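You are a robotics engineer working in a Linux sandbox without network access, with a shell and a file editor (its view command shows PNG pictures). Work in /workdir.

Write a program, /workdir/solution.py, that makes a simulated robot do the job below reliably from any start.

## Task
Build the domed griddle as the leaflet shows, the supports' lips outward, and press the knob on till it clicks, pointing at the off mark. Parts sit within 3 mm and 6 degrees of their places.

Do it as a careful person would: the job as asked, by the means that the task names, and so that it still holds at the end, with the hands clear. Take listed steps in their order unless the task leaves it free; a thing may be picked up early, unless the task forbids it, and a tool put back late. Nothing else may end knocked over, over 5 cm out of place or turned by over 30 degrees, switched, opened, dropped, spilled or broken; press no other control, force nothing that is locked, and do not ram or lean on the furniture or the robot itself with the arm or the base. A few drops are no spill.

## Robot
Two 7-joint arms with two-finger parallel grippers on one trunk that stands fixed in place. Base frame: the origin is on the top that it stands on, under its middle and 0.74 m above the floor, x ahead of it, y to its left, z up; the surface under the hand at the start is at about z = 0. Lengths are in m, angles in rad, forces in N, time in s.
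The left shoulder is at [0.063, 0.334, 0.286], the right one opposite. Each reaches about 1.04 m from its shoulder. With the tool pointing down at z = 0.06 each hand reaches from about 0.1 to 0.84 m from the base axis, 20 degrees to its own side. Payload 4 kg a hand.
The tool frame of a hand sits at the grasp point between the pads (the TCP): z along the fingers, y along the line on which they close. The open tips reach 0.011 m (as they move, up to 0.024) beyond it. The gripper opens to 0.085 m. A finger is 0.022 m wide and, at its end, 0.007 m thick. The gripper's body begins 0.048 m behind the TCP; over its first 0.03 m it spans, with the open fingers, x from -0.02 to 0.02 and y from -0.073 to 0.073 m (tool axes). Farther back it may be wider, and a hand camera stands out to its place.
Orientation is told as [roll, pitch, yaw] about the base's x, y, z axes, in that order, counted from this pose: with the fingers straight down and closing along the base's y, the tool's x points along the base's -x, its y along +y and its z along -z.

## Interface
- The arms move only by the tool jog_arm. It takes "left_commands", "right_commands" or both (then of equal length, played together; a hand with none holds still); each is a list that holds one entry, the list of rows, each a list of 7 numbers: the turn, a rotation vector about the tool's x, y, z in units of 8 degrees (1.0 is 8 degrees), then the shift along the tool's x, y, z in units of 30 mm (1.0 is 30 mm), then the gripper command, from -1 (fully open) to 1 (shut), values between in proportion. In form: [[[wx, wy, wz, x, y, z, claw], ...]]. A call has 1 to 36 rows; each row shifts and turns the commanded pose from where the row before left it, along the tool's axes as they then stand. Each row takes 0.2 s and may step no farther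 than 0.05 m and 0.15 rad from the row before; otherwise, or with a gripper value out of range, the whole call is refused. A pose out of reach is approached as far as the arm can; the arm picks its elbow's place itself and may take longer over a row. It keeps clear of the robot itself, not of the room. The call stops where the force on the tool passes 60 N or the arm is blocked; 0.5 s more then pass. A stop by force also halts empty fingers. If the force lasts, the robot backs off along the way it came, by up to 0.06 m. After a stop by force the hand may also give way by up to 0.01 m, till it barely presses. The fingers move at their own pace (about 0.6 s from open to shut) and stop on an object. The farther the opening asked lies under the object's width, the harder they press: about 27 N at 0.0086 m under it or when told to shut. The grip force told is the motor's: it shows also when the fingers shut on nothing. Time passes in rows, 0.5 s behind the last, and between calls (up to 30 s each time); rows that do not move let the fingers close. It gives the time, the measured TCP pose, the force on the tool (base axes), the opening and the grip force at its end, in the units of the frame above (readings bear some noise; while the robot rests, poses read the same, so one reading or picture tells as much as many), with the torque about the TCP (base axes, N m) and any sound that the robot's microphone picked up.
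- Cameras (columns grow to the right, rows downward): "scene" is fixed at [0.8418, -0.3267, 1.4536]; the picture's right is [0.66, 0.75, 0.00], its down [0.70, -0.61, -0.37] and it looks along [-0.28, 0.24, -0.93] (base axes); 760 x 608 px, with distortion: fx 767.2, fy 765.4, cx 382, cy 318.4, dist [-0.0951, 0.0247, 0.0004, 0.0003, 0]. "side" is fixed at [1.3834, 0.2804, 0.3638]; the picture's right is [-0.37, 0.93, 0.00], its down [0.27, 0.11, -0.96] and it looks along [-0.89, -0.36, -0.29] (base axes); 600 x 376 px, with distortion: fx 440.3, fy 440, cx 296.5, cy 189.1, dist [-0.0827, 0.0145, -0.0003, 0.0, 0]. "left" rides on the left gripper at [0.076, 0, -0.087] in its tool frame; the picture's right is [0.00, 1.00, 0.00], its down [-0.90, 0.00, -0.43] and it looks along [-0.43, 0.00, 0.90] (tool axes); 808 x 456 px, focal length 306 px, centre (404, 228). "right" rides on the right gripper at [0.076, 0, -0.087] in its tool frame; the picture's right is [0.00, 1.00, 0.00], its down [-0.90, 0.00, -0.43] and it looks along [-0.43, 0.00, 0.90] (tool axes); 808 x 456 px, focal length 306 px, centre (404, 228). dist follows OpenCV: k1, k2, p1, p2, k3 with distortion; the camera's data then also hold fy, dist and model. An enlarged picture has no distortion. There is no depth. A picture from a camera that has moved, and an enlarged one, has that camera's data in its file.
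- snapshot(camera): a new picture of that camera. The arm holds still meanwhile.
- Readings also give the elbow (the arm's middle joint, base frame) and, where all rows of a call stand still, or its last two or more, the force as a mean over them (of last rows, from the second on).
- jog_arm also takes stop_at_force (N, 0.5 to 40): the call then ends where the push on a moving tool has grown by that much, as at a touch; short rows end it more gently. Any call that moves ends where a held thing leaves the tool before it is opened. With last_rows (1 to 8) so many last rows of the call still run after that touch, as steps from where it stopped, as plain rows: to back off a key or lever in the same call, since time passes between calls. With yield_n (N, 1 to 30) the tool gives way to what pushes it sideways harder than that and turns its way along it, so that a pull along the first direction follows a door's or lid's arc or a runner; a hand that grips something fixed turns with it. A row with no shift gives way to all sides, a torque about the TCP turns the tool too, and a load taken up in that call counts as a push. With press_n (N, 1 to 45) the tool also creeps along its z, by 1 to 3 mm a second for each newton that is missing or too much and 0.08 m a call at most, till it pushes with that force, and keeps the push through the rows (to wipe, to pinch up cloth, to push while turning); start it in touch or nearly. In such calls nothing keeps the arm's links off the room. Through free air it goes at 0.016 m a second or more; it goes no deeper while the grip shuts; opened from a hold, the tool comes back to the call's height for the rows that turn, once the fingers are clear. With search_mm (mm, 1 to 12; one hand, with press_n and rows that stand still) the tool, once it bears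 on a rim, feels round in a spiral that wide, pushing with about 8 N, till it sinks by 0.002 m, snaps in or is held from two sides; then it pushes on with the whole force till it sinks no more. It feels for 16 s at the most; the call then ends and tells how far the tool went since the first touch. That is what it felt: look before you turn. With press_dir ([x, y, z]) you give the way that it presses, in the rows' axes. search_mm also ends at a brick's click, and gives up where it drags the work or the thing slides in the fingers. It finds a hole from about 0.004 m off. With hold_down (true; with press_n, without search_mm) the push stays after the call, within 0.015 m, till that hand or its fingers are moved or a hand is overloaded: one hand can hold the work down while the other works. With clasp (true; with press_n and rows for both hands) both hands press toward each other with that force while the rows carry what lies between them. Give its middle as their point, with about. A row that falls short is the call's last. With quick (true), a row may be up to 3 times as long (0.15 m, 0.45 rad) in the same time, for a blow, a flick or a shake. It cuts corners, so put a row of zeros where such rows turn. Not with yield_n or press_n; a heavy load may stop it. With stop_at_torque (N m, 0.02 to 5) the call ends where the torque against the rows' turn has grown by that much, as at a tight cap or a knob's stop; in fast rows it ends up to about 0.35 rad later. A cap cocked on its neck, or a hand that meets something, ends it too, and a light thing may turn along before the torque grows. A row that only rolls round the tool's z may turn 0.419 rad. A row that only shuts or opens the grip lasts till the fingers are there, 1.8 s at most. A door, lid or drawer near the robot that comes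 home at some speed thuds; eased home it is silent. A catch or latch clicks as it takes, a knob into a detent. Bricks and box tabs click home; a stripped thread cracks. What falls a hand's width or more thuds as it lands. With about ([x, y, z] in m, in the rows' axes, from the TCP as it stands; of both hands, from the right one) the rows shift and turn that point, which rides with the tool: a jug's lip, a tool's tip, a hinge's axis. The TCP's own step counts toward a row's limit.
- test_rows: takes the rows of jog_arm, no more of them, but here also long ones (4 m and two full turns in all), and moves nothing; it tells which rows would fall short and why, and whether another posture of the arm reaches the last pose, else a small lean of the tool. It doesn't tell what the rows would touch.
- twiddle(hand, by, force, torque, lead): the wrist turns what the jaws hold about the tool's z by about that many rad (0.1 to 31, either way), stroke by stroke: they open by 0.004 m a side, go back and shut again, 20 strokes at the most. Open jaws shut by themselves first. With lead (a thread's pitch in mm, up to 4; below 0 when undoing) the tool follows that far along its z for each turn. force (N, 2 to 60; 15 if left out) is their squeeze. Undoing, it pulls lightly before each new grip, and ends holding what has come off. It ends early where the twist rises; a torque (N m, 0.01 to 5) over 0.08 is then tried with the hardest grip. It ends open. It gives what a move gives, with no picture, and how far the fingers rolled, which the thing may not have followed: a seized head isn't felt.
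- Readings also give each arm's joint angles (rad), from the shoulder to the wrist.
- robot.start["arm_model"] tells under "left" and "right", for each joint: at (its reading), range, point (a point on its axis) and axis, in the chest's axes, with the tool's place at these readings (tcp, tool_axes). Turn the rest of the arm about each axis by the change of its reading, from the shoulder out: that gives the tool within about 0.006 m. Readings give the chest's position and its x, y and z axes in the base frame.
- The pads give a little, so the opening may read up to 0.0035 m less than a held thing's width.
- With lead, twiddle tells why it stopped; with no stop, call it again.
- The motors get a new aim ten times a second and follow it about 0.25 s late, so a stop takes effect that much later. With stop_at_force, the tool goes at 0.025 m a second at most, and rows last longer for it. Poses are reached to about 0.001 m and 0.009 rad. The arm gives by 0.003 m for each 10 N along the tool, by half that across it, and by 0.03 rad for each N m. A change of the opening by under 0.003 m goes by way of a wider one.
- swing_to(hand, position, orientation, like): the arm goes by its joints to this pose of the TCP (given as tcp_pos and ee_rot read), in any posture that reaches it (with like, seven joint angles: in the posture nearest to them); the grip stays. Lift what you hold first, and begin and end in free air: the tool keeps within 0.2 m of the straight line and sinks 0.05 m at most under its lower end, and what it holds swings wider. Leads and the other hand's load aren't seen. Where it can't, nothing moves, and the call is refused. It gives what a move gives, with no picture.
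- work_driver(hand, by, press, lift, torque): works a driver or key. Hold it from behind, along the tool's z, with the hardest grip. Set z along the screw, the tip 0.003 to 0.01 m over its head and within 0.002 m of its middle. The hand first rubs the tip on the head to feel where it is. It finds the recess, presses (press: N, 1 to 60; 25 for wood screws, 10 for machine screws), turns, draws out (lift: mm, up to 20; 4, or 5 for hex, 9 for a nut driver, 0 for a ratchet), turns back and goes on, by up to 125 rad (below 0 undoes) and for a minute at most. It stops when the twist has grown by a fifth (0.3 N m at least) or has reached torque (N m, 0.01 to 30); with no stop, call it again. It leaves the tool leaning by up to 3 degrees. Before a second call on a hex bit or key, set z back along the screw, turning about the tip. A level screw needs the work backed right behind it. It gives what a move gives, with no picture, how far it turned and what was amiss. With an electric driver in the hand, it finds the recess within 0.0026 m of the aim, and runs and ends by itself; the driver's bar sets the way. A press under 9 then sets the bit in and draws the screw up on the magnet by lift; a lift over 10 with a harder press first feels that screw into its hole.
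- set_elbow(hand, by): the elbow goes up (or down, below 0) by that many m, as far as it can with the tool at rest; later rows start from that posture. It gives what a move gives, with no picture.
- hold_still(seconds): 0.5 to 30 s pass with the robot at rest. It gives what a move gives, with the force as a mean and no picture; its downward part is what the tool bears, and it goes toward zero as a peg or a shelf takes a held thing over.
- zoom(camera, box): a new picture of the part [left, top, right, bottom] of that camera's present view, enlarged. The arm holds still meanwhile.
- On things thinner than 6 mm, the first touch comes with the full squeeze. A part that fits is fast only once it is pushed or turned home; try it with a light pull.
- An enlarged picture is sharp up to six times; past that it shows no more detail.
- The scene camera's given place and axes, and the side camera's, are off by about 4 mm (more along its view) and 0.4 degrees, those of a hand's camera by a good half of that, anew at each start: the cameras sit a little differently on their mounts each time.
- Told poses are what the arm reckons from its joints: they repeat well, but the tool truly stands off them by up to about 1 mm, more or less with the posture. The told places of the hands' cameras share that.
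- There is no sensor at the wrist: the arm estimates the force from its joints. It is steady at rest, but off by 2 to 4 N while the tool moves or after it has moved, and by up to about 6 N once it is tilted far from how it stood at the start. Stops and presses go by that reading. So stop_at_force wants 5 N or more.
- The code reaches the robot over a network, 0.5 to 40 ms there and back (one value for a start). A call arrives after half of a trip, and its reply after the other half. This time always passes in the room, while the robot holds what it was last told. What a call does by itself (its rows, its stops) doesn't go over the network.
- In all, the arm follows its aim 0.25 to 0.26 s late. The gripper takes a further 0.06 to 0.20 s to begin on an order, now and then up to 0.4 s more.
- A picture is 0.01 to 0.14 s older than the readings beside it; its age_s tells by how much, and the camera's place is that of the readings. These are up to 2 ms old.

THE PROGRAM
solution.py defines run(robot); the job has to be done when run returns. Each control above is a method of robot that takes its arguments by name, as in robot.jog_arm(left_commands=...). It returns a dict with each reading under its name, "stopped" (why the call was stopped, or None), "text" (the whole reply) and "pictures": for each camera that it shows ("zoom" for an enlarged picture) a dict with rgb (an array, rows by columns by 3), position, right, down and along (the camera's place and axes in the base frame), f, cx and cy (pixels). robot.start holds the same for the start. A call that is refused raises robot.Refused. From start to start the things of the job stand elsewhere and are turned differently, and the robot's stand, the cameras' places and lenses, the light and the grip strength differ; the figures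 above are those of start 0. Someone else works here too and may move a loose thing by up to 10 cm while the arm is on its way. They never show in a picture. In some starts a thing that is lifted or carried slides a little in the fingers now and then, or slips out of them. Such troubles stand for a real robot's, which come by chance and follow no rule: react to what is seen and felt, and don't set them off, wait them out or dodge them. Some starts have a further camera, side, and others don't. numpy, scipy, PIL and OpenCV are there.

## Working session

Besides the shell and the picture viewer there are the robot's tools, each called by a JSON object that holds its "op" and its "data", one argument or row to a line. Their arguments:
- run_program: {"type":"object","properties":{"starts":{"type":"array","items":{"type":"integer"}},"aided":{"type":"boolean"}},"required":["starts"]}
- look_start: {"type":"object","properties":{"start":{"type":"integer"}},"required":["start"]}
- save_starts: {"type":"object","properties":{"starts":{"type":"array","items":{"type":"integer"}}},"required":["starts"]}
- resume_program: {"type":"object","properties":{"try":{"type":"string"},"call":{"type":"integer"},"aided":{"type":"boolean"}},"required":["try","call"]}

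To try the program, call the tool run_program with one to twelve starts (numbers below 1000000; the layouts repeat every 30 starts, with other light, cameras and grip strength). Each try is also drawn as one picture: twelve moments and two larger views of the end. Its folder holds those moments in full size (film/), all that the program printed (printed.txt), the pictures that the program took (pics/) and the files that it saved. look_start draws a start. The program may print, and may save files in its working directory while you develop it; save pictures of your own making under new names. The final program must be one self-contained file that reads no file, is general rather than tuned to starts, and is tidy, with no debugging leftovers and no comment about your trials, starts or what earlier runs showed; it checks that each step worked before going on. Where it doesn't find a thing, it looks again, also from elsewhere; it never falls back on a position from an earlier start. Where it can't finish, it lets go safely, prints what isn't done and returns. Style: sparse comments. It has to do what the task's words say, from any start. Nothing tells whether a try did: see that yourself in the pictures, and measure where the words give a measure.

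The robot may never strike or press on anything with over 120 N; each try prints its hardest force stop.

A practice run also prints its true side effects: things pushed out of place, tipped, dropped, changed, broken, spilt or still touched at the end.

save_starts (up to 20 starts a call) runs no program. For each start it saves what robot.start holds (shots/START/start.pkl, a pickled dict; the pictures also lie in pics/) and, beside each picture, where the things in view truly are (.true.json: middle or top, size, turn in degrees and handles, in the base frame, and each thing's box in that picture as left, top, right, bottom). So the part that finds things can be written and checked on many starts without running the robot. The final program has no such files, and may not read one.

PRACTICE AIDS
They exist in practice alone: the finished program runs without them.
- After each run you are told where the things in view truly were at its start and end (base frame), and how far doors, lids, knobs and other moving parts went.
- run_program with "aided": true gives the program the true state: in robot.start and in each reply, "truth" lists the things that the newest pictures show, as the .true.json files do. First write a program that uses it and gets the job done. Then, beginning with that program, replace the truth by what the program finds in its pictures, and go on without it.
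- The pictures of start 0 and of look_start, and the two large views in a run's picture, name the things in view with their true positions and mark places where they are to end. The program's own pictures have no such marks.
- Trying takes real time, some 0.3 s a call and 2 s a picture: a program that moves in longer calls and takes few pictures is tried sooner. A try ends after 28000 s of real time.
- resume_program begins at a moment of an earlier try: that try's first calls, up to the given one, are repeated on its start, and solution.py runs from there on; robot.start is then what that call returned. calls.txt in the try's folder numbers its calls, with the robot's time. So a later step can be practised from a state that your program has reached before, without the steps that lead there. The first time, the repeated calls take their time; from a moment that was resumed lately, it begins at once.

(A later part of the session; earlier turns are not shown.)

```bash
cd /workdir && cat src/l_finder.py src/m_job.py
```

```text
# ---------------------------------------------------------------- keeping track of things

# How many there are of each kind, and the score from which a sighting counts; big things come first.
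WANTED = {"base": (1, 0.4), "dome": (1, 0.25), "leaflet": (1, 0.4), "rack": (1, 0.35), "ring": (1, 0.45),
          "support": (3, 0.3), "cap": (1, 0.42), "body": (1, 0.48), "knob": (1, 0.5)}
LEVEL = (0.004, 0.004, 0.0003, 0.002, 0.002, 0.03)
ROUGH = (0.012, 0.008, 0.005, 0.003)


def misfit(thing, place):
    """How far a part is from a place, in distance and in angle, not counting turns that make no difference."""
    T = inv(place) @ thing.pose
    idle = yaw_of(T) - wrap(yaw_of(T), {"ring": 1e-9, "cap": 1e-9, "dome": PI}.get(thing.kind, 2 * PI))
    return apart(frame(yaw=idle), T)


class Finder(Mover):
    """Keeps what is known of the room up to date."""

    def __init__(self, robot):
        super().__init__(robot)
        self.refuted, self.tour = [], []

    def behind(self, views, thing):
        """The views, told what may hide the thing."""
        carried = [(load.thing.shape, self.rig.tool(hand) @ load.grip) for hand, load in self.rig.held.items()
                   if load and load.thing is not thing]
        for view in views:
            view.blockers = carried + [(t.shape, t.pose) for t in self.room.things if t is not thing and
                                       np.linalg.norm(t.middle - thing.middle) < t.shape.radius + thing.shape.radius + 0.06]
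        return views

    def candidates(self, kind, views, count):
        """The likeliest places on the table for one more thing of that kind."""
        room = self.room
        taken = [t.middle for t in room.things if t.kind in PAINT] + [p for k, p in self.refuted if k == kind]

        def allowed(points, _):
            free = room.on_table(points)
            for middle in taken if kind in PAINT else ():
                free &= np.linalg.norm(points - middle * [1, 1, 0], axis=-1) > 0.028
            return free

        views = [copy.copy(view) for view in views]
        covers = [t for t in room.things if t.kind in ("trunk", "column", "base", "dome", "leaflet") or t.seat is not None]
        for view in views:
            view.clear = view.draw(view.clear.copy(), [apply(t.pose, s) for t in covers for s in t.shape.solids], 0)
        return scan(kind, views, room.table[:2, 3], 0.72, 0.004 if kind in PAINT else 0.006, allowed, count)

    def spot(self, views):
        """Adds the missing things that the views show."""
        room = self.room
        for kind, (count, sure) in WANTED.items():
            missing = count - len(room.all(kind)) - any(load and load.thing.kind == kind for load in self.rig.held.values())
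            for score, T in self.candidates(kind, views, missing) if missing > 0 else ():
                if score > sure:
                    thing = Thing(kind, T)
                    if kind not in PAINT:
                        thing.pose = fit_pose(thing.shape, T, self.behind(views, thing), LEVEL, ROUGH)[0]
                    room.things.append(thing)

    def survey(self):
        rig, room = self.rig, self.room
        views = [rig.view(camera, rig.state["pictures"][camera]) for camera in ("scene", *HANDS)]
        room.table = scan("table", views, (0.35, 0), 0.5, 0.012)[0][1]
        self.spot(views)

    def plan_tour(self, first):
        places = apply(self.room.table, patch((-0.45, 0.45), (-0.28, 0.28), 0, (4, 3)))
        places = [*places, *(base.middle for base in self.room.all("base"))]
        self.tour = [first * [1, 1, 0], *sorted(places, key=lambda place: np.linalg.norm(place - first))]
        self.refuted = []

    def forget(self, thing):
        """Drops a thing that isn't where it was thought to be."""
        self.room.things.remove(thing)
        if thing.seen or not self.tour:
            self.plan_tour(thing.middle)
        self.refuted.append((thing.kind, thing.middle))

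    def comb(self, kind, view):
        """Tries the likeliest places in a hand's view, on the table and on the base, for a missing part."""
        base = self.room.one("base")
        tiles = apply(base.pose, patch((-0.08, 0.08), (-0.1, 0.1), PLATE, (4, 5)))
        poses = [T for score, T in self.candidates(kind, [view], 4) if score > 0.1]
        poses += [frame(tile) for tile in tiles if view.holds(view.project(tile), 20) and view.scale(tile) > 700]
        things = [Thing(kind, T) for T in poses]
        found = [(seen.score, thing) for thing in things if (seen := self.examine(thing, [view], 0.03))
                 and not any(k == kind and np.linalg.norm(thing.middle - p) < 0.01 for k, p in self.refuted)]
        if found:
            self.room.things.append(max(found, key=lambda f: f[0])[1])

    def search(self, kind):
        """Looks from place to place till a loose thing of that kind shows."""
        rig, room = self.rig, self.room
        if not self.tour:
            self.plan_tour(room.table[:3, 3])
        while not room.loose(kind):
            if not self.tour:
                raise Trouble(f"the {kind} is nowhere to be seen")
            point = self.tour.pop(0)
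            if not any(len(room.lookouts(hand, point, 0.3)[0]) for hand in HANDS):
                continue
            view = rig.snapshot(self.visit(point, 0.3))
            if kind in PAINT:
                self.comb(kind, view)
            self.spot([view, rig.snapshot("scene")])
        return room.loose(kind)

    def move_base(self, T):
        base = self.room.one("base")
        for thing in self.room.things:
            if thing.seat is not None:
                thing.pose = T @ inv(base.pose) @ thing.pose
        base.pose = T

    def calibrate(self, hand):
        """Finds how the hand's camera sits on its mount, from three views of the base."""
        rig, base, views = self.rig, self.room.one("base"), []
        if hand in rig.fixes:
            return
        for offset in circle(0.04, PLATE, 3):
            self.visit(apply(base.pose, offset), 0.27, [hand], views)
            views += self.behind([rig.snapshot(hand)], base)
        self.move_base(scan("base", views, base.middle, 0.13, 0.004)[0][1])

        def poses(x):
            T = base.pose @ frame((*x[6:8], 0), yaw=x[8])
            return [view.told @ inv(nudge(x[:6])) @ inv(view.told) @ T for view in views]

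        spread = [0.003] * 3 + [0.005] * 3 + [0.005, 0.005, 0.05]
        x, share = fit_edges(base.shape, self.behind(views, base), poses, spread, (0.008,) + COARSE)
        if share < 0.35:
            raise Trouble("the base doesn't show clearly")
        rig.fixes[hand] = nudge(x[:6])
        self.move_base(base.pose @ frame((*x[6:8], 0), yaw=x[8]))

    def measure_base(self, views, reaches=COARSE):
        base = self.room.one("base")
        T, share = fit_pose(base.shape, base.pose, self.behind(views, base), LEVEL, reaches)
        if share < 0.35:
            T = scan("base", [views[0], self.rig.snapshot("scene")], base.middle, 0.13, 0.004)[0][1]
            T, share = fit_pose(base.shape, T, views, LEVEL, ROUGH + COARSE)
            if share < 0.35:
                raise Trouble("the base doesn't show clearly")
        self.move_base(T)

    def examine(self, thing, views, within, spread=RESTING):
        """Finds how a loose part lies, near where it is thought to be."""
        room, kind = self.room, thing.kind
        at = np.r_[thing.middle[:2], PLATE * (thing.middle[2] > PLATE)]
        holes = [room.one("base").pose @ seat for seat in room.free_seats(kind)]
        if kind == "support":
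            holes += [rack.pose @ T for rack in room.all("rack") for T in RACK_HOLES]
        holes = [T for T in holes if np.linalg.norm(T[:2, 3] - at[:2]) < within + 0.01]
        poses = [*rests(kind, at, ROLLS[kind]), *(T @ frame(yaw=yaw) for T in holes for yaw in (0, PI))]
        solid = [t for t in room.things if t.kind in ("base", "dome", "rack") or t.seat is not None]

        def possible(T):
            sunk = T[2, 2] > 0.9 and any(apart(T, hole)[0] < 0.004 for hole in holes)
            return sunk or all(t.distance(apply(T, thing.shape.points[::5])).min() > -0.003 for t in solid)

        seen = identify(kind, self.behind(views, thing), poses + [thing.pose], within, spread, possible)
        if seen:
            thing.pose = seen.pose
        return seen

    def study(self, thing, hands=HANDS):
        """Looks at a loose part and its neighbours from close by; returns the views that show it."""
        rig, room = self.rig, self.room
        hand = self.visit(thing.middle, 0.22, hands)
        wide, views = rig.snapshot(hand), [rig.zoom(hand, thing.middle, 0.06)]
        self.spot([wide])
        for rack in room.all("rack"):
            T, share = fit_pose(rack.shape, rack.pose, self.behind([wide], rack), LEVEL, ROUGH + FINE)
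            rack.pose = T if share > 0.3 else rack.pose
        for near in room.loose(*PAINT):
            if near is not thing and np.linalg.norm(near.middle - thing.middle) < 0.13:
                self.examine(near, [wide], 0.022)
        if not self.examine(thing, views, 0.025):
            views.append(rig.zoom(self.visit(thing.middle, 0.22, hands, views), thing.middle, 0.06))
            if not (self.examine(thing, views[1:], 0.025) or self.examine(thing, views, 0.025, LEANING)):
                self.forget(thing)
                raise Trouble(f"the {thing.kind} isn't where it was")
        thing.seen = True

    def measure_dome(self, views):
        dome = self.room.one("dome")
        T, share = fit_pose(dome.shape, dome.pose, self.behind(views, dome), LEVEL, ROUGH + FINE)
        if share < 0.35:
            self.forget(dome)
            raise Trouble("the dome isn't where it was")
        dome.pose, dome.seen = T, True


# ---------------------------------------------------------------- the job

# How far above its seat a part is still clear of it.
ENTRY = {"body": 0.029, "ring": 0.009, "cap": 0.008, "support": 0.011, "knob": 0.014}


class Job(Finder):
    def seats(self, kind):
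        return [self.room.one("base").pose @ seat for seat in self.room.free_seats(kind)]

    def plan_part(self, thing, hands=HANDS):
        return plan_move(self.room, thing, self.seats(thing.kind), hands)

    def choose(self, kind):
        """Plans the next move: a part to its seat if possible, else that part or a neighbour to an open spot."""
        room, things = self.room, sorted(self.search(kind), key=lambda thing: thing.setbacks)
        for thing in things:
            plan = self.plan_part(thing)
            hands = [plan.hand] if plan else HANDS
            self.calibrate(hands[0] if plan else min(HANDS, key=lambda h: np.linalg.norm(room.arms[h].shoulder - thing.middle)))
            self.study(thing, [hand for hand in hands if hand in self.rig.fixes])
            plan = self.plan_part(thing, hands) or self.plan_part(thing)
            if plan:
                return plan, self.plan_part
        for thing in things:
            near = sorted(room.loose(*PAINT), key=lambda t: np.linalg.norm(t.middle - thing.middle))
            for mover in (t for t in near if np.linalg.norm(t.middle - thing.middle) < 0.12):
                plan = plan_aside(room, mover)
                if plan:
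                    return plan, lambda t, hands=HANDS: plan_aside(room, t, hands)
        raise Trouble(f"no grip suits the {kind}")

    def take(self, plan, replan):
        """Picks a part up; returns the plan that it was done by."""
        rig, room, thing = self.rig, self.room, plan.thing
        for _ in range(3):
            hand, before = plan.hand, thing.pose
            self.calibrate(hand)
            rig.fingers({hand: plan.width + SPARE})
            self.go(hand, plan.start)
            if not self.examine(thing, [rig.zoom(hand, thing.middle, 0.045)], 0.012):
                raise Trouble(f"the {thing.kind} isn't where it was")
            if thing.kind in ROUND:
                thing.pose = thing.pose @ frame(yaw=yaw_of(inv(thing.pose) @ before))
            distance, angle = apart(before, thing.pose)
            if distance < 0.004 and angle < 0.2:
                break
            plan = replan(thing, [hand])
            if plan is None:
                raise Trouble(f"no grip suits the {thing.kind}")
        else:
            raise Trouble(f"the {thing.kind} doesn't show clearly")
        tool = thing.pose @ plan.tool
        near, far = backed_off(tool, 0.115)
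        if rig.move(hand, far) or rig.move(hand, near, tool, stride=0.005, stop_at_force=7):
            raise Trouble("the hand met something")
        rig.fingers({hand: 0})
        if abs(rig.gap(hand) - plan.width + 0.001) > 0.003:
            raise Trouble(f"the {thing.kind} isn't gripped")
        rig.held[hand] = Plan(thing=thing, grip=inv(plan.tool))
        room.things.remove(thing)
        if rig.move(hand, near, far, stride=0.015):
            raise Trouble("the lift was stopped")
        return plan

    def in_hand(self, hand, view):
        """Finds how the part sits in the fingers now; returns by how much that has changed."""
        load = self.rig.held[hand]
        kind, shape, before = load.thing.kind, load.thing.shape, load.grip
        pivot, view.blockers = frame(apply(before, GRIPS[kind][2] * Z)), []
        spread = (0.003, 0.0005, 0.003, 0.01, 0.1, 0.02, 0.2 if kind in ("body", "knob") else 1e-4)
        matcher = Matcher(kind, view, apply(view.tool @ before, shape.middle), 0)

        def fit(guess):
            def grip(x):
                return pivot @ nudge(x) @ inv(pivot) @ guess @ frame(yaw=x[6])

            x, share = fit_edges(shape, [view], lambda y: [view.tool @ grip(y)], spread, COARSE[1:])
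            score, colour, _ = matcher.slide(view.tool @ grip(x), 0)
            return Sighting(score=score, colour=colour, edges=share, pose=grip(x))

        seen = fit(before)
        slides = [pivot @ nudge([x, 0, z, 0, pitch, 0]) @ inv(pivot) @ before
                  for x, z, pitch in corners((-0.006, 0, 0.006), (-0.006, 0, 0.006), (-0.3, 0, 0.3))]
        rival = max(map(fit, slides + [before @ frame(yaw=PI)]), key=lambda s: s.score)
        if rival.score > 1.15 * seen.score or not seen:
            seen = rival
        if not seen:
            raise Trouble(f"the {kind} doesn't show in the fingers")
        load.grip = seen.pose
        return apart(before, load.grip)

    def bring(self, hand, goals):
        """Brings the held part over the handiest of the goals; returns its index, and the turn that the part has there."""
        rig, load = self.rig, self.rig.held[hand]
        spins = [frame(yaw=a) for a in np.radians(range(0, 360 if load.thing.kind in ROUND else 1, 15))]
        tools = np.array([goal @ spin @ inv(load.grip) for goal in goals for spin in spins])
        cost, start = approaches(self.room, hand, tools, rig.gap(hand) + 0.008, 0.15, beneath(self.room, load.thing))
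        if not np.isfinite(cost).any():
            raise Trouble(f"the {load.thing.kind} can't be put there with this grip")
        self.go(hand, start[cost.argmin()])
        return cost.argmin() // len(spins), spins[cost.argmin() % len(spins)]

    def release(self, hand):
        rig, load = self.rig, self.rig.held[hand]
        load.thing.pose, rig.held[hand] = rig.tool(hand) @ load.grip, None
        self.room.things.append(load.thing)
        rig.fingers({hand: rig.gap(hand) + 0.01})
        rig.move(hand, *backed_off(rig.tool(hand), 0.14), stride=0.015)

    def set_down(self, hand, goals):
        rig, load = self.rig, self.rig.held[hand]
        index, spin = self.bring(hand, goals)
        tool = goals[index] @ spin @ inv(load.grip)
        rig.move(hand, raised(tool, 0.03))
        rig.move(hand, raised(tool, -0.01), stride=0.003, stop_at_force=6)
        self.release(hand)

    def insert(self, hand):
        """Puts the held part on its seat, lets go and looks at it."""
        rig, base, load = self.rig, self.room.one("base"), self.rig.held[hand]
        thing, entry, seat = load.thing, ENTRY[load.thing.kind], None
        for attempt in range(6):
            if seat is None:
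                index, spin = self.bring(hand, self.seats(thing.kind))
                seat, before = self.room.free_seats(thing.kind)[index], base.pose
                self.measure_base([rig.snapshot(hand)])
                if apart(before, base.pose)[0] > 0.01:
                    seat = None
                    continue
            rig.move(hand, raised(base.pose @ seat @ spin, entry + 0.012) @ inv(load.grip), stride=0.02, rest=1)
            both = np.array([apply(rig.tool(hand) @ load.grip, thing.shape.middle), apply(base.pose @ seat, entry * Z)])
            views = [rig.snapshot(hand), rig.zoom(hand, both, 0.035)]
            distance, angle = self.in_hand(hand, views[1])
            if distance > 0.006 or angle > 0.15:
                rig.move(hand, backed_off(rig.tool(hand), 0.15)[1])
                seat = None
                continue
            self.measure_base(views, FINE)
            if self.lower(hand, base.pose @ seat @ spin @ inv(load.grip), attempt):
                rig.heard = ""
                self.release(hand)
                thing.seat = seat
                if "pop" in rig.heard or not self.sits(thing, [rig.zoom(hand, thing.middle, 0.045)]):
                    self.check(thing)
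                return
        raise Trouble(f"the {thing.kind} doesn't go in")

    def lower(self, hand, tool, attempt):
        """Lowers the held part till it bears; tells whether it went home, and if not lifts it again."""
        rig, kind = self.rig, self.rig.held[hand].thing.kind
        rig.settle(hand, raised(tool, ENTRY[kind] + 0.004))
        rig.heard = ""
        rig.move(hand, raised(tool, -0.007), stride=0.002, stop_at_force=7)

        def home():
            clicked = kind != "knob" or "snap" in rig.heard or "click" in rig.heard
            return clicked and rig.tool(hand)[2, 3] < tool[2, 3] + 0.0035

        if not home():
            rig.press(hand, 12, **({"search_mm": 3} if attempt else {}))
        if home():
            return True
        rig.move(hand, raised(rig.tool(hand), tool[2, 3] + ENTRY[kind] + 0.012 - rig.tool(hand)[2, 3]), stride=0.01)
        return False

    def sits(self, thing, views):
        """Whether the views show the part on its seat."""
        place = self.room.one("base").pose @ thing.seat
        seen = identify(thing.kind, self.behind(views, thing), [place, place @ frame(yaw=PI)], 0.004, SEATED)
        if seen:
            thing.pose = seen.pose
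        distance, angle = misfit(thing, place)
        return bool(seen) and distance < 0.0025 and angle < 0.085

    def check(self, thing):
        """Takes a second look, from another side, at a part that may not sit right."""
        hands = list(self.rig.fixes)
        hand = self.visit(thing.middle, 0.2, hands)
        views = [self.rig.zoom(hand, thing.middle, 0.045)]
        self.measure_base([self.rig.snapshot(hand)])
        if (thing.kind == "knob" and "pop" in self.rig.heard) or not self.sits(thing, views):
            thing.seat = None
            raise Trouble(f"the {thing.kind} doesn't sit right")

    def fit_part(self, kind):
        plan, replan = self.choose(kind)
        plan.thing.setbacks += 1
        plan = self.take(plan, replan)
        if replan == self.plan_part:
            self.insert(plan.hand)
        else:
            self.set_down(plan.hand, [plan.goal])

    def take_dome(self, plan):
        """Grips the dome as planned, after a last look at it."""
        rig, room, dome = self.rig, self.room, self.room.one("dome")
        rig.fingers({hand: way.opening for hand, way in plan.grips.items()})
        (first, way), *rest = plan.grips.items()
        self.go(first, way.track[0])
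        for hand, way in rest:
            if not self.travel(hand, way.track[0]):
                self.go(hand, way.track[0])
                if not self.travel(first, plan.grips[first].track[0]):
                    raise Trouble("the arms are in each other's way")
        before = dome.pose
        self.measure_dome([rig.snapshot(hand) for hand in plan.grips])
        if apart(before, dome.pose)[0] > 0.012:
            raise Trouble("the dome has moved")
        tools = {hand: dome.pose @ way.tool for hand, way in plan.grips.items()}
        ways = {hand: backed_off(tool, dome.pose[2, 3] + 0.12) for hand, tool in tools.items()}
        if (rig.move_together({hand: ways[hand][1:] for hand in ways}) or
                rig.move_together({hand: (ways[hand][0], tools[hand]) for hand in ways}, 0.005, 2, stop_at_force=7)):
            raise Trouble("a hand met something")
        rig.fingers(dict.fromkeys(tools, 0))
        if any(abs(rig.gap(hand) - way.width + 0.001) > 0.004 for hand, way in plan.grips.items()):
            raise Trouble("the dome isn't gripped")
        room.things.remove(dome)
        for hand in tools:
            rig.held[hand] = Plan(thing=dome, grip=inv(rig.aims[hand]) @ dome.pose)

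    def carry(self, *poses, stride=0.02, rest=0, **options):
        """Takes the held dome through the poses."""
        rig, loads = self.rig, {hand: load for hand, load in self.rig.held.items() if load}
        poses = [next(rig.aims[hand] @ load.grip for hand, load in loads.items()), *poses]

        def paths(*steps):
            path = sum((line(A, B, *steps) for A, B in zip(poses, poses[1:])), [])
            return {hand: [T @ inv(load.grip) for T in path + path[-1:] * rest] for hand, load in loads.items()}

        if not rig.reaches(paths(0.04, 0.15)):
            raise Trouble("the arms can't carry the dome that way")
        return rig.jog(paths(stride, 0.06), **options)

    def release_dome(self):
        rig, hands = self.rig, [hand for hand in HANDS if self.rig.held[hand]]
        dome = rig.held[hands[0]].thing
        dome.pose = rig.tool(hands[0]) @ rig.held[hands[0]].grip
        self.room.things.append(dome)
        rig.held = dict.fromkeys(HANDS)
        rig.fingers({hand: rig.gap(hand) + 0.016 for hand in hands})
        rig.move_together({hand: backed_off(rig.tool(hand), dome.pose[2, 3] + 0.12) for hand in hands}, 0.015)

    def fit_dome(self):
        rig, room, base = self.rig, self.room, self.room.one("base")
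        dome, seat = self.search("dome")[0], SEATS["dome"][0]
        for hand in HANDS:
            self.calibrate(hand)
        self.measure_dome([rig.snapshot(self.visit(dome.middle, 0.3))])
        goals = [base.pose @ seat @ frame(yaw=yaw) for yaw in (0, PI)]
        plan = plan_carry(room, dome, dome.pose, goals) or plan_drag(room, dome, goals)
        if plan is None:
            raise Trouble("the dome is out of reach")
        self.take_dome(plan)
        if self.carry(*plan.path, rest=2):
            raise Trouble("the dome met something")
        if len(plan.grips) == 1:
            self.carry(plan.goal, rest=1)
            self.release_dome()
            return
        place = inv(base.pose) @ plan.goal
        for _ in range(2):
            views = [rig.snapshot(hand) for hand in HANDS]
            self.measure_base(views)
            T, share = fit_pose(dome.shape, rig.tool("left") @ rig.held["left"].grip, self.behind(views, dome), HELD)
            if share < 0.3:
                raise Trouble("the dome doesn't show in the fingers")
            for hand in HANDS:
                rig.held[hand].grip = inv(rig.aims[hand]) @ T
            self.carry(raised(base.pose @ place, 0.016), stride=0.01, rest=2)
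        self.carry(raised(base.pose @ place, -0.005), stride=0.002, stop_at_force=6)
        self.release_dome()
        dome.pose, share = fit_pose(dome.shape, dome.pose, self.behind([rig.snapshot(hand) for hand in HANDS], dome), HELD)
        distance, angle = misfit(dome, base.pose @ seat)
        if share < 0.3 or distance > 0.0025 or angle > 0.05:
            raise Trouble("the dome doesn't sit right")
        dome.seat = seat

    def recover(self):
        """Puts down what is held, and takes the hands up and away from things."""
        rig, room = self.rig, self.room
        for hand, load in rig.held.items():
            if load and load.thing.kind == "dome":
                self.carry(raised(rig.tool(hand) @ load.grip, -0.15), stride=0.004, stop_at_force=6)
                self.release_dome()
                break
            if load:
                load.thing.pose = rig.tool(hand) @ load.grip
                rig.move(hand, *backed_off(rig.tool(hand), 0.14), stride=0.015)
                self.set_down(hand, [T for spot in open_spots(room, load.thing)[:3]
                                     for T in rests(load.thing.kind, spot, ROLLS[load.thing.kind][:1], 45)])
        for hand in HANDS:
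            if room.travel_leeway(hand, rig.joints(hand)[None])[0] < 0.85 and rig.tool(hand)[2, 3] < 0.2:
                if rig.claws[hand] == 1:
                    rig.fingers({hand: rig.gap(hand) + 0.012})
                rig.move(hand, *backed_off(rig.tool(hand), 0.14), stride=0.015)

    def build(self):
        room, troubles = self.room, 0
        self.survey()
        room.set_walls()
        for _ in range(60):
            kind = next((kind for kind in SEATS if room.free_seats(kind)), None)
            if kind is None or troubles > 12:
                break
            try:
                self.recover()
                self.fit_dome() if kind == "dome" else self.fit_part(kind)
            except Trouble as trouble:
                print(f"{kind}: {trouble}")
                troubles += 1
                if isinstance(trouble, Slip):
                    self.plan_tour(trouble.place)
        self.recover()
        missing = [kind for kind in SEATS if room.free_seats(kind)]
        print("Not done: " + ", ".join(missing) if missing else "The griddle is built.")


def run(robot):
    Job(robot).build()
```

```bash
cd /workdir && cat src/d_view.py src/e_find.py
```

```text
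# ---------------------------------------------------------------- pictures


class View:
    """A picture with its camera. Blockers are (shape, pose) pairs that may stand in front of things."""

    def __init__(self, picture, fix=None, tool=None):
        self.rgb = np.ascontiguousarray(picture["rgb"])
        axes = np.array([picture["right"], picture["down"], picture["along"]], float).T
        self.told = frame(picture["position"], Rotation.from_matrix(axes).as_matrix())
        self.pose = self.told if fix is None else self.told @ fix
        self.focal = np.array([picture["f"], picture.get("fy", picture["f"])])
        self.centre = np.array([picture["cx"], picture["cy"]]) - 0.5
        self.dist = np.array(picture.get("dist", np.zeros(5)), float)
        self.size = np.array(self.rgb.shape[1::-1])
        self.clear = np.ones(self.rgb.shape[:2], "u1")
        self.tool, self.blockers, self.blurred, self.colours = tool, [], {}, {}

    @property
    def eye(self):
        return self.pose[:3, 3]

    def bend(self, r2):
        r2 = np.minimum(r2, 1.5)
        return 1 + r2 * (self.dist[0] + r2 * self.dist[1])

    def pixels(self, local):
        flat = local[..., :2] / np.maximum(local[..., 2:], 1e-3)
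        return flat * self.bend((flat**2).sum(-1, keepdims=True)) * self.focal + self.centre

    def project(self, points):
        return self.pixels(apply(inv(self.pose), points))

    def on_level(self, pixels, z):
        flat = bent = (np.asarray(pixels, float) - self.centre) / self.focal
        for _ in range(5):
            flat = bent / self.bend((flat**2).sum(-1, keepdims=True))
        ray = np.concatenate([flat, np.ones_like(flat[..., :1])], -1) @ self.pose[:3, :3].T
        return self.eye + ray * (z - self.eye[2]) / np.minimum(ray[..., 2:], -1e-3)

    def holds(self, pixels, border=2):
        return ((pixels > border) & (pixels < self.size - 1 - border)).all(-1)

    def scale(self, point):
        """Pixels to the metre at that point."""
        return self.focal[0] / max((point - self.eye) @ self.pose[:3, 2], 0.02)

    def draw(self, image, solids, value, shrink=1, corner=0):
        for solid in solids:
            local = apply(inv(self.pose), solid)
            local = local[local[:, 2] > 0.015]
            if len(local) > 2:
                pixels = (self.pixels(local).clip(-3e4, 3e4) + 0.5) / shrink - 0.5 - corner
                cv2.fillConvexPoly(image, cv2.convexHull(np.int32(16 * pixels)), value, shift=4)
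        return image

    def unblocked(self, points):
        free = sample(self.clear, self.project(points)) > 0
        for shape, T in self.blockers:
            free &= ~shape.hides(apply(inv(T), self.eye), apply(inv(T), points))
        return free

    def smooth(self, sigma):
        sigma = round(2 * sigma) / 2
        if sigma not in self.blurred:
            self.blurred[sigma] = cv2.GaussianBlur(np.log(self.rgb.astype("f4") + 25), (0, 0), sigma)
        return self.blurred[sigma]


def sample(image, pixels):
    flat = np.asarray(pixels, "f4").reshape(-1, 2)
    grid = np.resize(flat, (len(flat) // 1024 + 1, 1024, 2))
    values = cv2.remap(image, grid, None, cv2.INTER_LINEAR, borderMode=cv2.BORDER_REPLICATE)
    return values.reshape(-1, *image.shape[2:])[: len(flat)].reshape(*np.shape(pixels)[:-1], *image.shape[2:])


def edge_samples(shape, T, view):
    """The shape's edge points that this view shows, with their pixels and the edges' normals there."""
    shown = shape.edges(apply(inv(T), view.eye))
    points = apply(T, shape.points[shown])
    pixels = view.project(points)
    step = view.project(points + 1e-4 * shape.tangents[shown] @ T[:3, :3].T) - pixels
    keep = view.holds(pixels, 4) & view.unblocked(points)
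    keep &= np.linalg.norm(step, axis=1) > 2.5e-5 * view.scale(T[:3, 3])
    return shape.points[shown][keep], pixels[keep], unit(step[keep, ::-1]) * [1, -1]


def nearest_edges(view, pixels, normals, reach):
    """For each pixel: the offset to the likeliest edge along its normal, and that edge's strength (0 to 1)."""
    sigma = float(np.clip(reach / 7, 1, 4))
    step = sigma / 2
    offsets = np.arange(-np.ceil(reach / step) - 2, np.ceil(reach / step) + 3) * step
    line = pixels[:, None] + offsets[:, None] * normals[:, None]
    along = 1.5 * sigma * normals[:, None, ::-1] * [1, -1]
    profile = sum(sample(view.smooth(sigma), line + k * along) for k in (-1, 0, 1)) / 3
    slope = np.linalg.norm(profile[:, 2:] - profile[:, :-2], axis=2)
    before, here, after, offsets = slope[:, :-2], slope[:, 1:-1], slope[:, 2:], offsets[2:-2]
    strength = here**2 / (here**2 + 0.04**2) * ((here > before) & (here >= after))
    best = (strength * here**0.25 * np.exp(-1.5 * (offsets / reach) ** 2)).argmax(1)
    pick = np.arange(len(pixels)), best
    fine = (before[pick] - after[pick]) / np.minimum(before[pick] - 2 * here[pick] + after[pick], -1e-9) / 2
    return offsets[best] + step * fine.clip(-1, 1), strength[pick]


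def nudge(x):
    return frame(x[:3], turn(x[3:6]))


def fit_edges(shape, views, poses, spread, reaches):
    """Finds the numbers x, each expected within its spread, that lay the shape's edges on the pictures'.

    poses(x) gives the shape's pose for each view. Returns x and the share of the edges that were matched.
    """
    spread = np.asarray(spread, float)
    x, share = np.zeros(len(spread)), 0.0
    for reach in reaches:
        matches = []
        for view, T in zip(views, poses(x)):
            points, pixels, normals = edge_samples(shape, T, view)
            scale = view.scale(apply(T, shape.middle))
            within = max(reach * scale, 2.0)
            offset, strength = nearest_edges(view, pixels, normals, within) if len(points) else ([], [])
            matches.append((points, normals, (pixels * normals).sum(1) + offset, strength, within, scale))
        strength = np.concatenate([m[3] for m in matches])
        if len(strength) < 25:
            return x, 0.0
        within = np.concatenate([np.full(len(m[0]), m[4]) for m in matches])
        near = np.concatenate([np.full(len(m[0]), max(0.0005 * m[5], 0.8)) for m in matches])

        def misses(y):
            return np.concatenate([(v.project(apply(T, m[0])) * m[1]).sum(1) - m[2]
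                                   for v, T, m in zip(views, poses(y), matches)])

        miss = misses(x)
        slopes = np.array([misses(x + d) - miss for d in np.diag(spread) * 1e-3]).T * 1e3
        change = np.zeros(len(x))
        for soft in (0.8, 0.5, 0.3, 0.2, 0.2):
            weight = strength / (1 + ((miss + slopes @ change) / (soft * within)) ** 2) ** 2 / (4 * within) ** 2
            weighted = slopes.T * weight * 8
            change = -np.linalg.solve(weighted @ slopes + np.eye(len(x)), weighted @ miss + x / spread)
        x = x + change * spread
        share = float(np.mean(strength * (np.abs(miss + slopes @ change) < near)))
    return x, share


COARSE = (0.005, 0.004, 0.003, 0.002, 0.0013, 0.0008, 0.0006)
FINE = COARSE[3:]


def fit_pose(shape, T, views, spread, reaches=COARSE):
    """Refines T by shifts and turns along the base's axes (spread: six numbers) about the shape's middle."""
    pivot = frame(apply(T, shape.middle))
    local = inv(pivot) @ T
    x, share = fit_edges(shape, views, lambda y: [pivot @ nudge(y) @ local] * len(views), spread, reaches)
    return pivot @ nudge(x) @ local, share


# ---------------------------------------------------------------- finding things by colour

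# Mean and spread of red over green, blue over green and brightness (logarithms), counted from the table's.
COLOURS = {
    "blue": ((0.0, 0.0, -0.1), (0.06, 0.06, 0.45)),
    "pale": ((0.17, -0.16, 0.1), (0.06, 0.07, 0.3)),
    "dark": ((0.18, -0.16, -1.0), (0.08, 0.09, 0.3)),
    "red": ((0.9, -0.15, -0.9), (0.25, 0.12, 0.4)),
    "brass": ((0.4, -1.05, -0.35), (0.12, 0.25, 0.45)),
    "wood": ((0.42, -0.48, -0.2), (0.08, 0.1, 0.35)),
}


def tints(rgb):
    red, green, blue = cv2.split(np.log(cv2.GaussianBlur(rgb, (3, 3), 0).astype("f4") + 8))
    return cv2.merge([red - green, blue - green, green])


def table_tint(view):
    """The table's tint in a wide picture, or None if too little of it shows."""
    seen = tints(view.rgb)[::3, ::3][view.clear[::3, ::3] > 0]
    seen = seen[seen[:, 2] > np.percentile(seen[:, 2], 90) - 0.9]
    blue = seen[:, 1] - seen[:, 0]
    low, high = np.percentile(blue, [8, 96])
    return np.median(seen[blue > high - 0.13], 0) if high - low > 0.25 else None


def sort_colours(view, table):
    """Gives each pixel a vote from -1 to 1 for each colour."""
    tint = tints(view.rgb) - table
    odds = [1 / (1 + (((tint - np.float32(mean)) / np.float32(spread)) ** 2).sum(-1) / 6) ** 4
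            for mean, spread in COLOURS.values()]
    total = sum(odds) + 1e-12
    view.colours = {name: 2 * p / total - 1 for name, p in zip(COLOURS, odds)}


def votes(views, colour, points):
    """The views' joint vote for that colour at the points; 0 where none sees them."""
    total, weights = 0, 0.03
    for view in views:
        pixels = view.project(points)
        weight = view.holds(pixels) * sample(view.clear, pixels) * unit(view.eye - points)[..., 2].clip(0) ** 3
        total, weights = total + weight * sample(view.colours[colour], pixels), weights + weight
    return np.float32(total / weights)


def patch(xs, ys, z, counts=(5, 5)):
    return corners(np.linspace(*xs, counts[0]), np.linspace(*ys, counts[1]), [z])


def border(half, z, count=8):
    return np.vstack([patch((-half[0], half[0]), (-half[1], half[1]), z, c) for c in ((count, 2), (2, count))])


def round_probes(colour, inner, outer, z):
    return [(colour, 0.55, circle(inner, z, 12)), (colour, -0.3, circle(outer, z, 16)),
            ("blue", 0.15, circle(outer, z, 16))]


# For each kind: the turn after which it looks the same, and level patches as (colour, weight, points).
PROBES = {
    "table": (PI, [("blue", 0.25, border(TABLE_HALF - 0.012, 0, 16)), ("blue", 0.15, border(TABLE_HALF - 0.06, 0)),
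                   ("blue", -0.3, border(TABLE_HALF + 0.012, 0, 16)), ("blue", -0.3, border(TABLE_HALF + 0.06, 0))]),
    "leaflet": (2 * PI, [("pale", 0.25, patch((-0.2, 0.2), (-0.088, -0.088), 0.018, (12, 1))),
                         ("blue", -0.25, patch((-0.2, 0.2), (-0.06, -0.06), 0.066, (12, 1))),
                         ("blue", -0.15, patch((-0.2, 0.2), (-0.02, -0.02), 0.135, (12, 1))),
                         ("blue", 0.15, patch((-0.2, 0.2), (-0.115, -0.115), 0, (12, 1))),
                         ("blue", 0.2, patch((-0.225, 0.225), (-0.095, -0.06), 0.03, (2, 4)))]),
    "base": (2 * PI, [("pale", 0.3, patch((-0.104, 0.104), (-0.062, 0.128), PLATE, (6, 6))),
                      ("dark", 0.25, patch((-0.09, 0.09), (-0.126, -0.086), PLATE, (8, 3))),
                      ("dark", 0.15, np.array([apply(T, 0.008 * X) for T in SOCKETS]) + 0.05 * Z),
                      ("blue", 0.3, border(PLATE_HALF + 0.022, 0.02))]),
    "dome": (PI, [("dark", 0.45, circle(0.085, 0.025, 16)), ("blue", 0.25, circle(0.122, 0.005, 16)),
                  ("wood", 0.3, patch((-0.13, 0.13), (-0.026, 0.026), 0.025, (2, 5)))]),
    "rack": (PI, [("wood", 0.65, patch((-0.072, 0.072), (-0.01, 0.01), 0.016, (10, 2))),
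                  ("wood", -0.35, border((0.092, 0.03), 0.016))]),
    "body": (0, round_probes("pale", 0.021, 0.04, 0.028)),
    "ring": (0, round_probes("brass", 0.021, 0.038, 0.02)),
    "cap": (0, round_probes("dark", 0.021, 0.038, 0.015)),
    "knob": (0, round_probes("dark", 0.009, 0.026, 0.017)),
    "support": (0, [("red", 1.0, circle(0.004, 0.025, 8))]),
}


def scan(kind, views, centre, half, cell, allowed=None, count=1):
    """The likeliest poses of a thing in a square round centre, as (score, pose), the best first."""
    period, probes = PROBES[kind]
    size = max(np.linalg.norm(points[:, :2], axis=1).max() for _, _, points in probes)
    pad, n = int(size / cell) + 2, 2 * int(half / cell) + 1
    steps = (np.arange(n + 2 * pad) - n // 2 - pad) * cell
    grid = np.stack(np.meshgrid(centre[0] + steps, centre[1] + steps, [0]), -1)[:, :, 0]
    maps = {}
    for colour, _, points in probes:
        if (colour, points[0, 2]) not in maps:
            maps[colour, points[0, 2]] = votes(views, colour, grid + points[0, 2] * Z)
    grid = grid[pad:-pad, pad:-pad]
    best, best_yaw = np.full((n, n), -1, "f4"), np.zeros((n, n))
    for yaw in np.linspace(0, period, int(period * size / cell / 1.5) + 1, endpoint=False):
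        score = np.zeros((n, n), "f4")
        for colour, weight, points in probes:
            image = maps[colour, points[0, 2]]
            cells = np.round(points @ turn(-yaw * Z) / cell).astype(int) + pad
            score += weight / len(points) * sum(image[j:j + n, i:i + n] for i, j, _ in cells)
        if allowed:
            score[~allowed(grid, yaw)] = -1
        best_yaw[score > best] = yaw
        best = np.maximum(best, score)
    best = cv2.GaussianBlur(best, (3, 3), 0.6)
    found = []
    for _ in range(count):
        at = np.unravel_index(best.argmax(), best.shape)
        found.append((float(best[at]), frame(grid[at], yaw=best_yaw[at])))
        best[np.linalg.norm(grid - grid[at], axis=-1) < max(size, 0.032)] = -1
    return found


# ---------------------------------------------------------------- small parts from close by

PAINT = {"body": "pale", "ring": "brass", "cap": "dark", "knob": "dark", "support": "red"}
RESTING = (0.003, 0.003, 0.0004, 0.01, 0.01, 0.2)
SEATED = (0.002, 0.002, 0.0004, 0.03, 0.03, 0.1)
HELD = (0.003, 0.003, 0.003, 0.02, 0.02, 0.02)
LEANING = (0.003, 0.003, 0.004, 0.2, 0.2, 0.2)
# The ways in which each part can lie, as turns in degrees: upright, on its side, and others.
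ROLLS = {
    "body": (0 * X, 90 * X, 180 * X, 56 * X, -56 * X, -56 * Y, -90 * Y, -90 * X),
    "ring": (0 * X, 90 * X, 180 * X),
    "cap": (0 * X, 90 * X, 180 * X),
    "knob": (0 * X, 90 * X, 180 * X),
    "support": (0 * X, 90 * X, -90 * X, 90 * Y, -90 * Y),
}


class Sighting(SimpleNamespace):
    """A pose, with the shares of colour and of edges that speak for it."""

    def __bool__(self):
        return bool(self.edges > 0.35 and max(self.colour, 0) + 2.5 * self.edges > 1.4)


def rests(kind, at, rolls, step=15):
    """The part lying on a level with its middle over the point: each roll, turned round in steps of degrees."""
    shape = SHAPES[kind]
    for roll in rolls:
        R = turn(np.radians(roll))
        axis = shape.middle * [kind != "body", 1, 1]
        lying = frame(np.r_[-(R @ axis)[:2], -(shape.vertices @ R[2]).min()], R)
        for yaw in range(0, 1 if kind in ROUND and abs(R[2, 2]) > 0.9 else 360, step):
            yield frame(at, yaw=np.radians(yaw)) @ lying


class Matcher:
    """Lays a part's outline and edges over a shrunk view, to see where they agree with it."""

    def __init__(self, kind, view, at, within):
        self.kind, self.shape, self.view = kind, SHAPES[kind], view
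        self.shrink = max(1, round(view.scale(at) / 1300))
        self.scale = view.scale(at) / self.shrink
        self.pad = round((within + 0.1) * self.scale)
        small = [cv2.resize(image, None, fx=1 / self.shrink, fy=1 / self.shrink, interpolation=cv2.INTER_AREA)
                 for image in (view.colours[PAINT[kind]] * view.clear, view.smooth(0.5 + 0.5 * self.shrink))]
        dx, dy = (cv2.Sobel(small[1], -1, *order, scale=1 / 8) for order in ((1, 0), (0, 1)))
        power = (dx**2 + dy**2).sum(-1)
        self.vote, self.lines = np.pad(small[0], self.pad), []
        for angle in np.arange(8) * PI / 8:
            across = ((dx * np.float32(np.cos(angle)) + dy * np.float32(np.sin(angle))) ** 2).sum(-1)
            lines = (across / (power + 1e-9)) ** 4 * power / (power + 0.025**2)
            self.lines.append(np.pad(cv2.GaussianBlur(lines, (0, 0), 0.8), self.pad))

    def slide(self, T, within):
        """The best place for the pose within that distance on its level: score, colour share, pose."""
        view, shape, reach = self.view, self.shape, round(within * self.scale)
        pixels = (view.project(apply(T, shape.vertices)) + 0.5) / self.shrink - 0.5
        low, high = np.int32(pixels.min(0)) - 4, np.int32(pixels.max(0)) + 5
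        (left, top), (right, bottom) = low + self.pad - reach, high + self.pad + reach
        _, pixels, normals = edge_samples(shape, T, view)
        if min(left, top) < 0 or right > self.vote.shape[1] or bottom > self.vote.shape[0] or len(pixels) < 25:
            return -1.0, 0.0, T
        stamp = view.draw(np.zeros((high - low)[::-1], "f4"), [apply(T, s) for s in shape.solids], 1, self.shrink, low)
        rim = cv2.dilate(stamp, np.ones((5, 5))) - stamp
        colour = cv2.matchTemplate(self.vote[top:bottom, left:right], stamp - 0.4 * rim, cv2.TM_CCORR) - 0.4 * rim.sum()
        cells = np.round((pixels + 0.5) / self.shrink - 0.5).astype(int) + self.pad - reach
        ways = np.round(np.arctan2(normals[:, 1], normals[:, 0]) * 8 / PI).astype(int) % 8
        n = 2 * reach + 1
        edges = sum(self.lines[k][j:j + n, i:i + n] for (i, j), k in zip(cells, ways))
        size = (shape.radius * self.scale) ** 2
        score = (edges - 0.25 * len(cells)) / len(shape.points) + (0.5 if self.kind == "support" else 0.06) * colour / size
        j, i = np.unravel_index(score.argmax(), score.shape)
        middle = apply(T, shape.middle)
        moved = view.on_level(view.project(middle) + np.array([i - reach, j - reach]) * self.shrink, middle[2])
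        return score[j, i], colour[j, i] / stamp.sum(), shifted(T, moved - middle)


def identify(kind, views, poses, within, spread=RESTING, possible=lambda T: True):
    """The best of the poses, each slid over the last view and then fitted to all of them."""
    shape, tried, best = SHAPES[kind], [], Sighting(score=-9, colour=0, edges=0, pose=poses[0])
    matchers = [Matcher(kind, view, apply(poses[0], shape.middle), within) for view in views]

    def score(T):
        return sum(matcher.slide(T, 0.001)[0] for matcher in matchers) + 0.02 * (T[2, 2] > 0.9)

    for _, _, T in sorted((matchers[-1].slide(T, within) for T in poses), key=lambda f: -f[0] - 0.02 * f[2][2, 2]):
        if len(tried) < (7 if kind == "support" else 4) and all(apart(T, U)[1] > 0.5 for U in tried) and possible(T):
            tried.append(T)
            T = fit_pose(shape, matchers[-1].slide(T, 0.003)[2], views, spread, COARSE[2:])[0]
            if kind in ("body", "knob") and abs(T[2, 2]) > 0.5:
                T = max((T @ frame(yaw=a) for a in np.radians(range(0, 360, 5))), key=lambda U: matchers[-1].slide(U, 0)[0])
            T, share = fit_pose(shape, T, views, spread, FINE)
            if score(T) > best.score and possible(T):
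                best = Sighting(score=score(T), colour=matchers[-1].slide(T, 0)[1], edges=share, pose=T)
    return best
```

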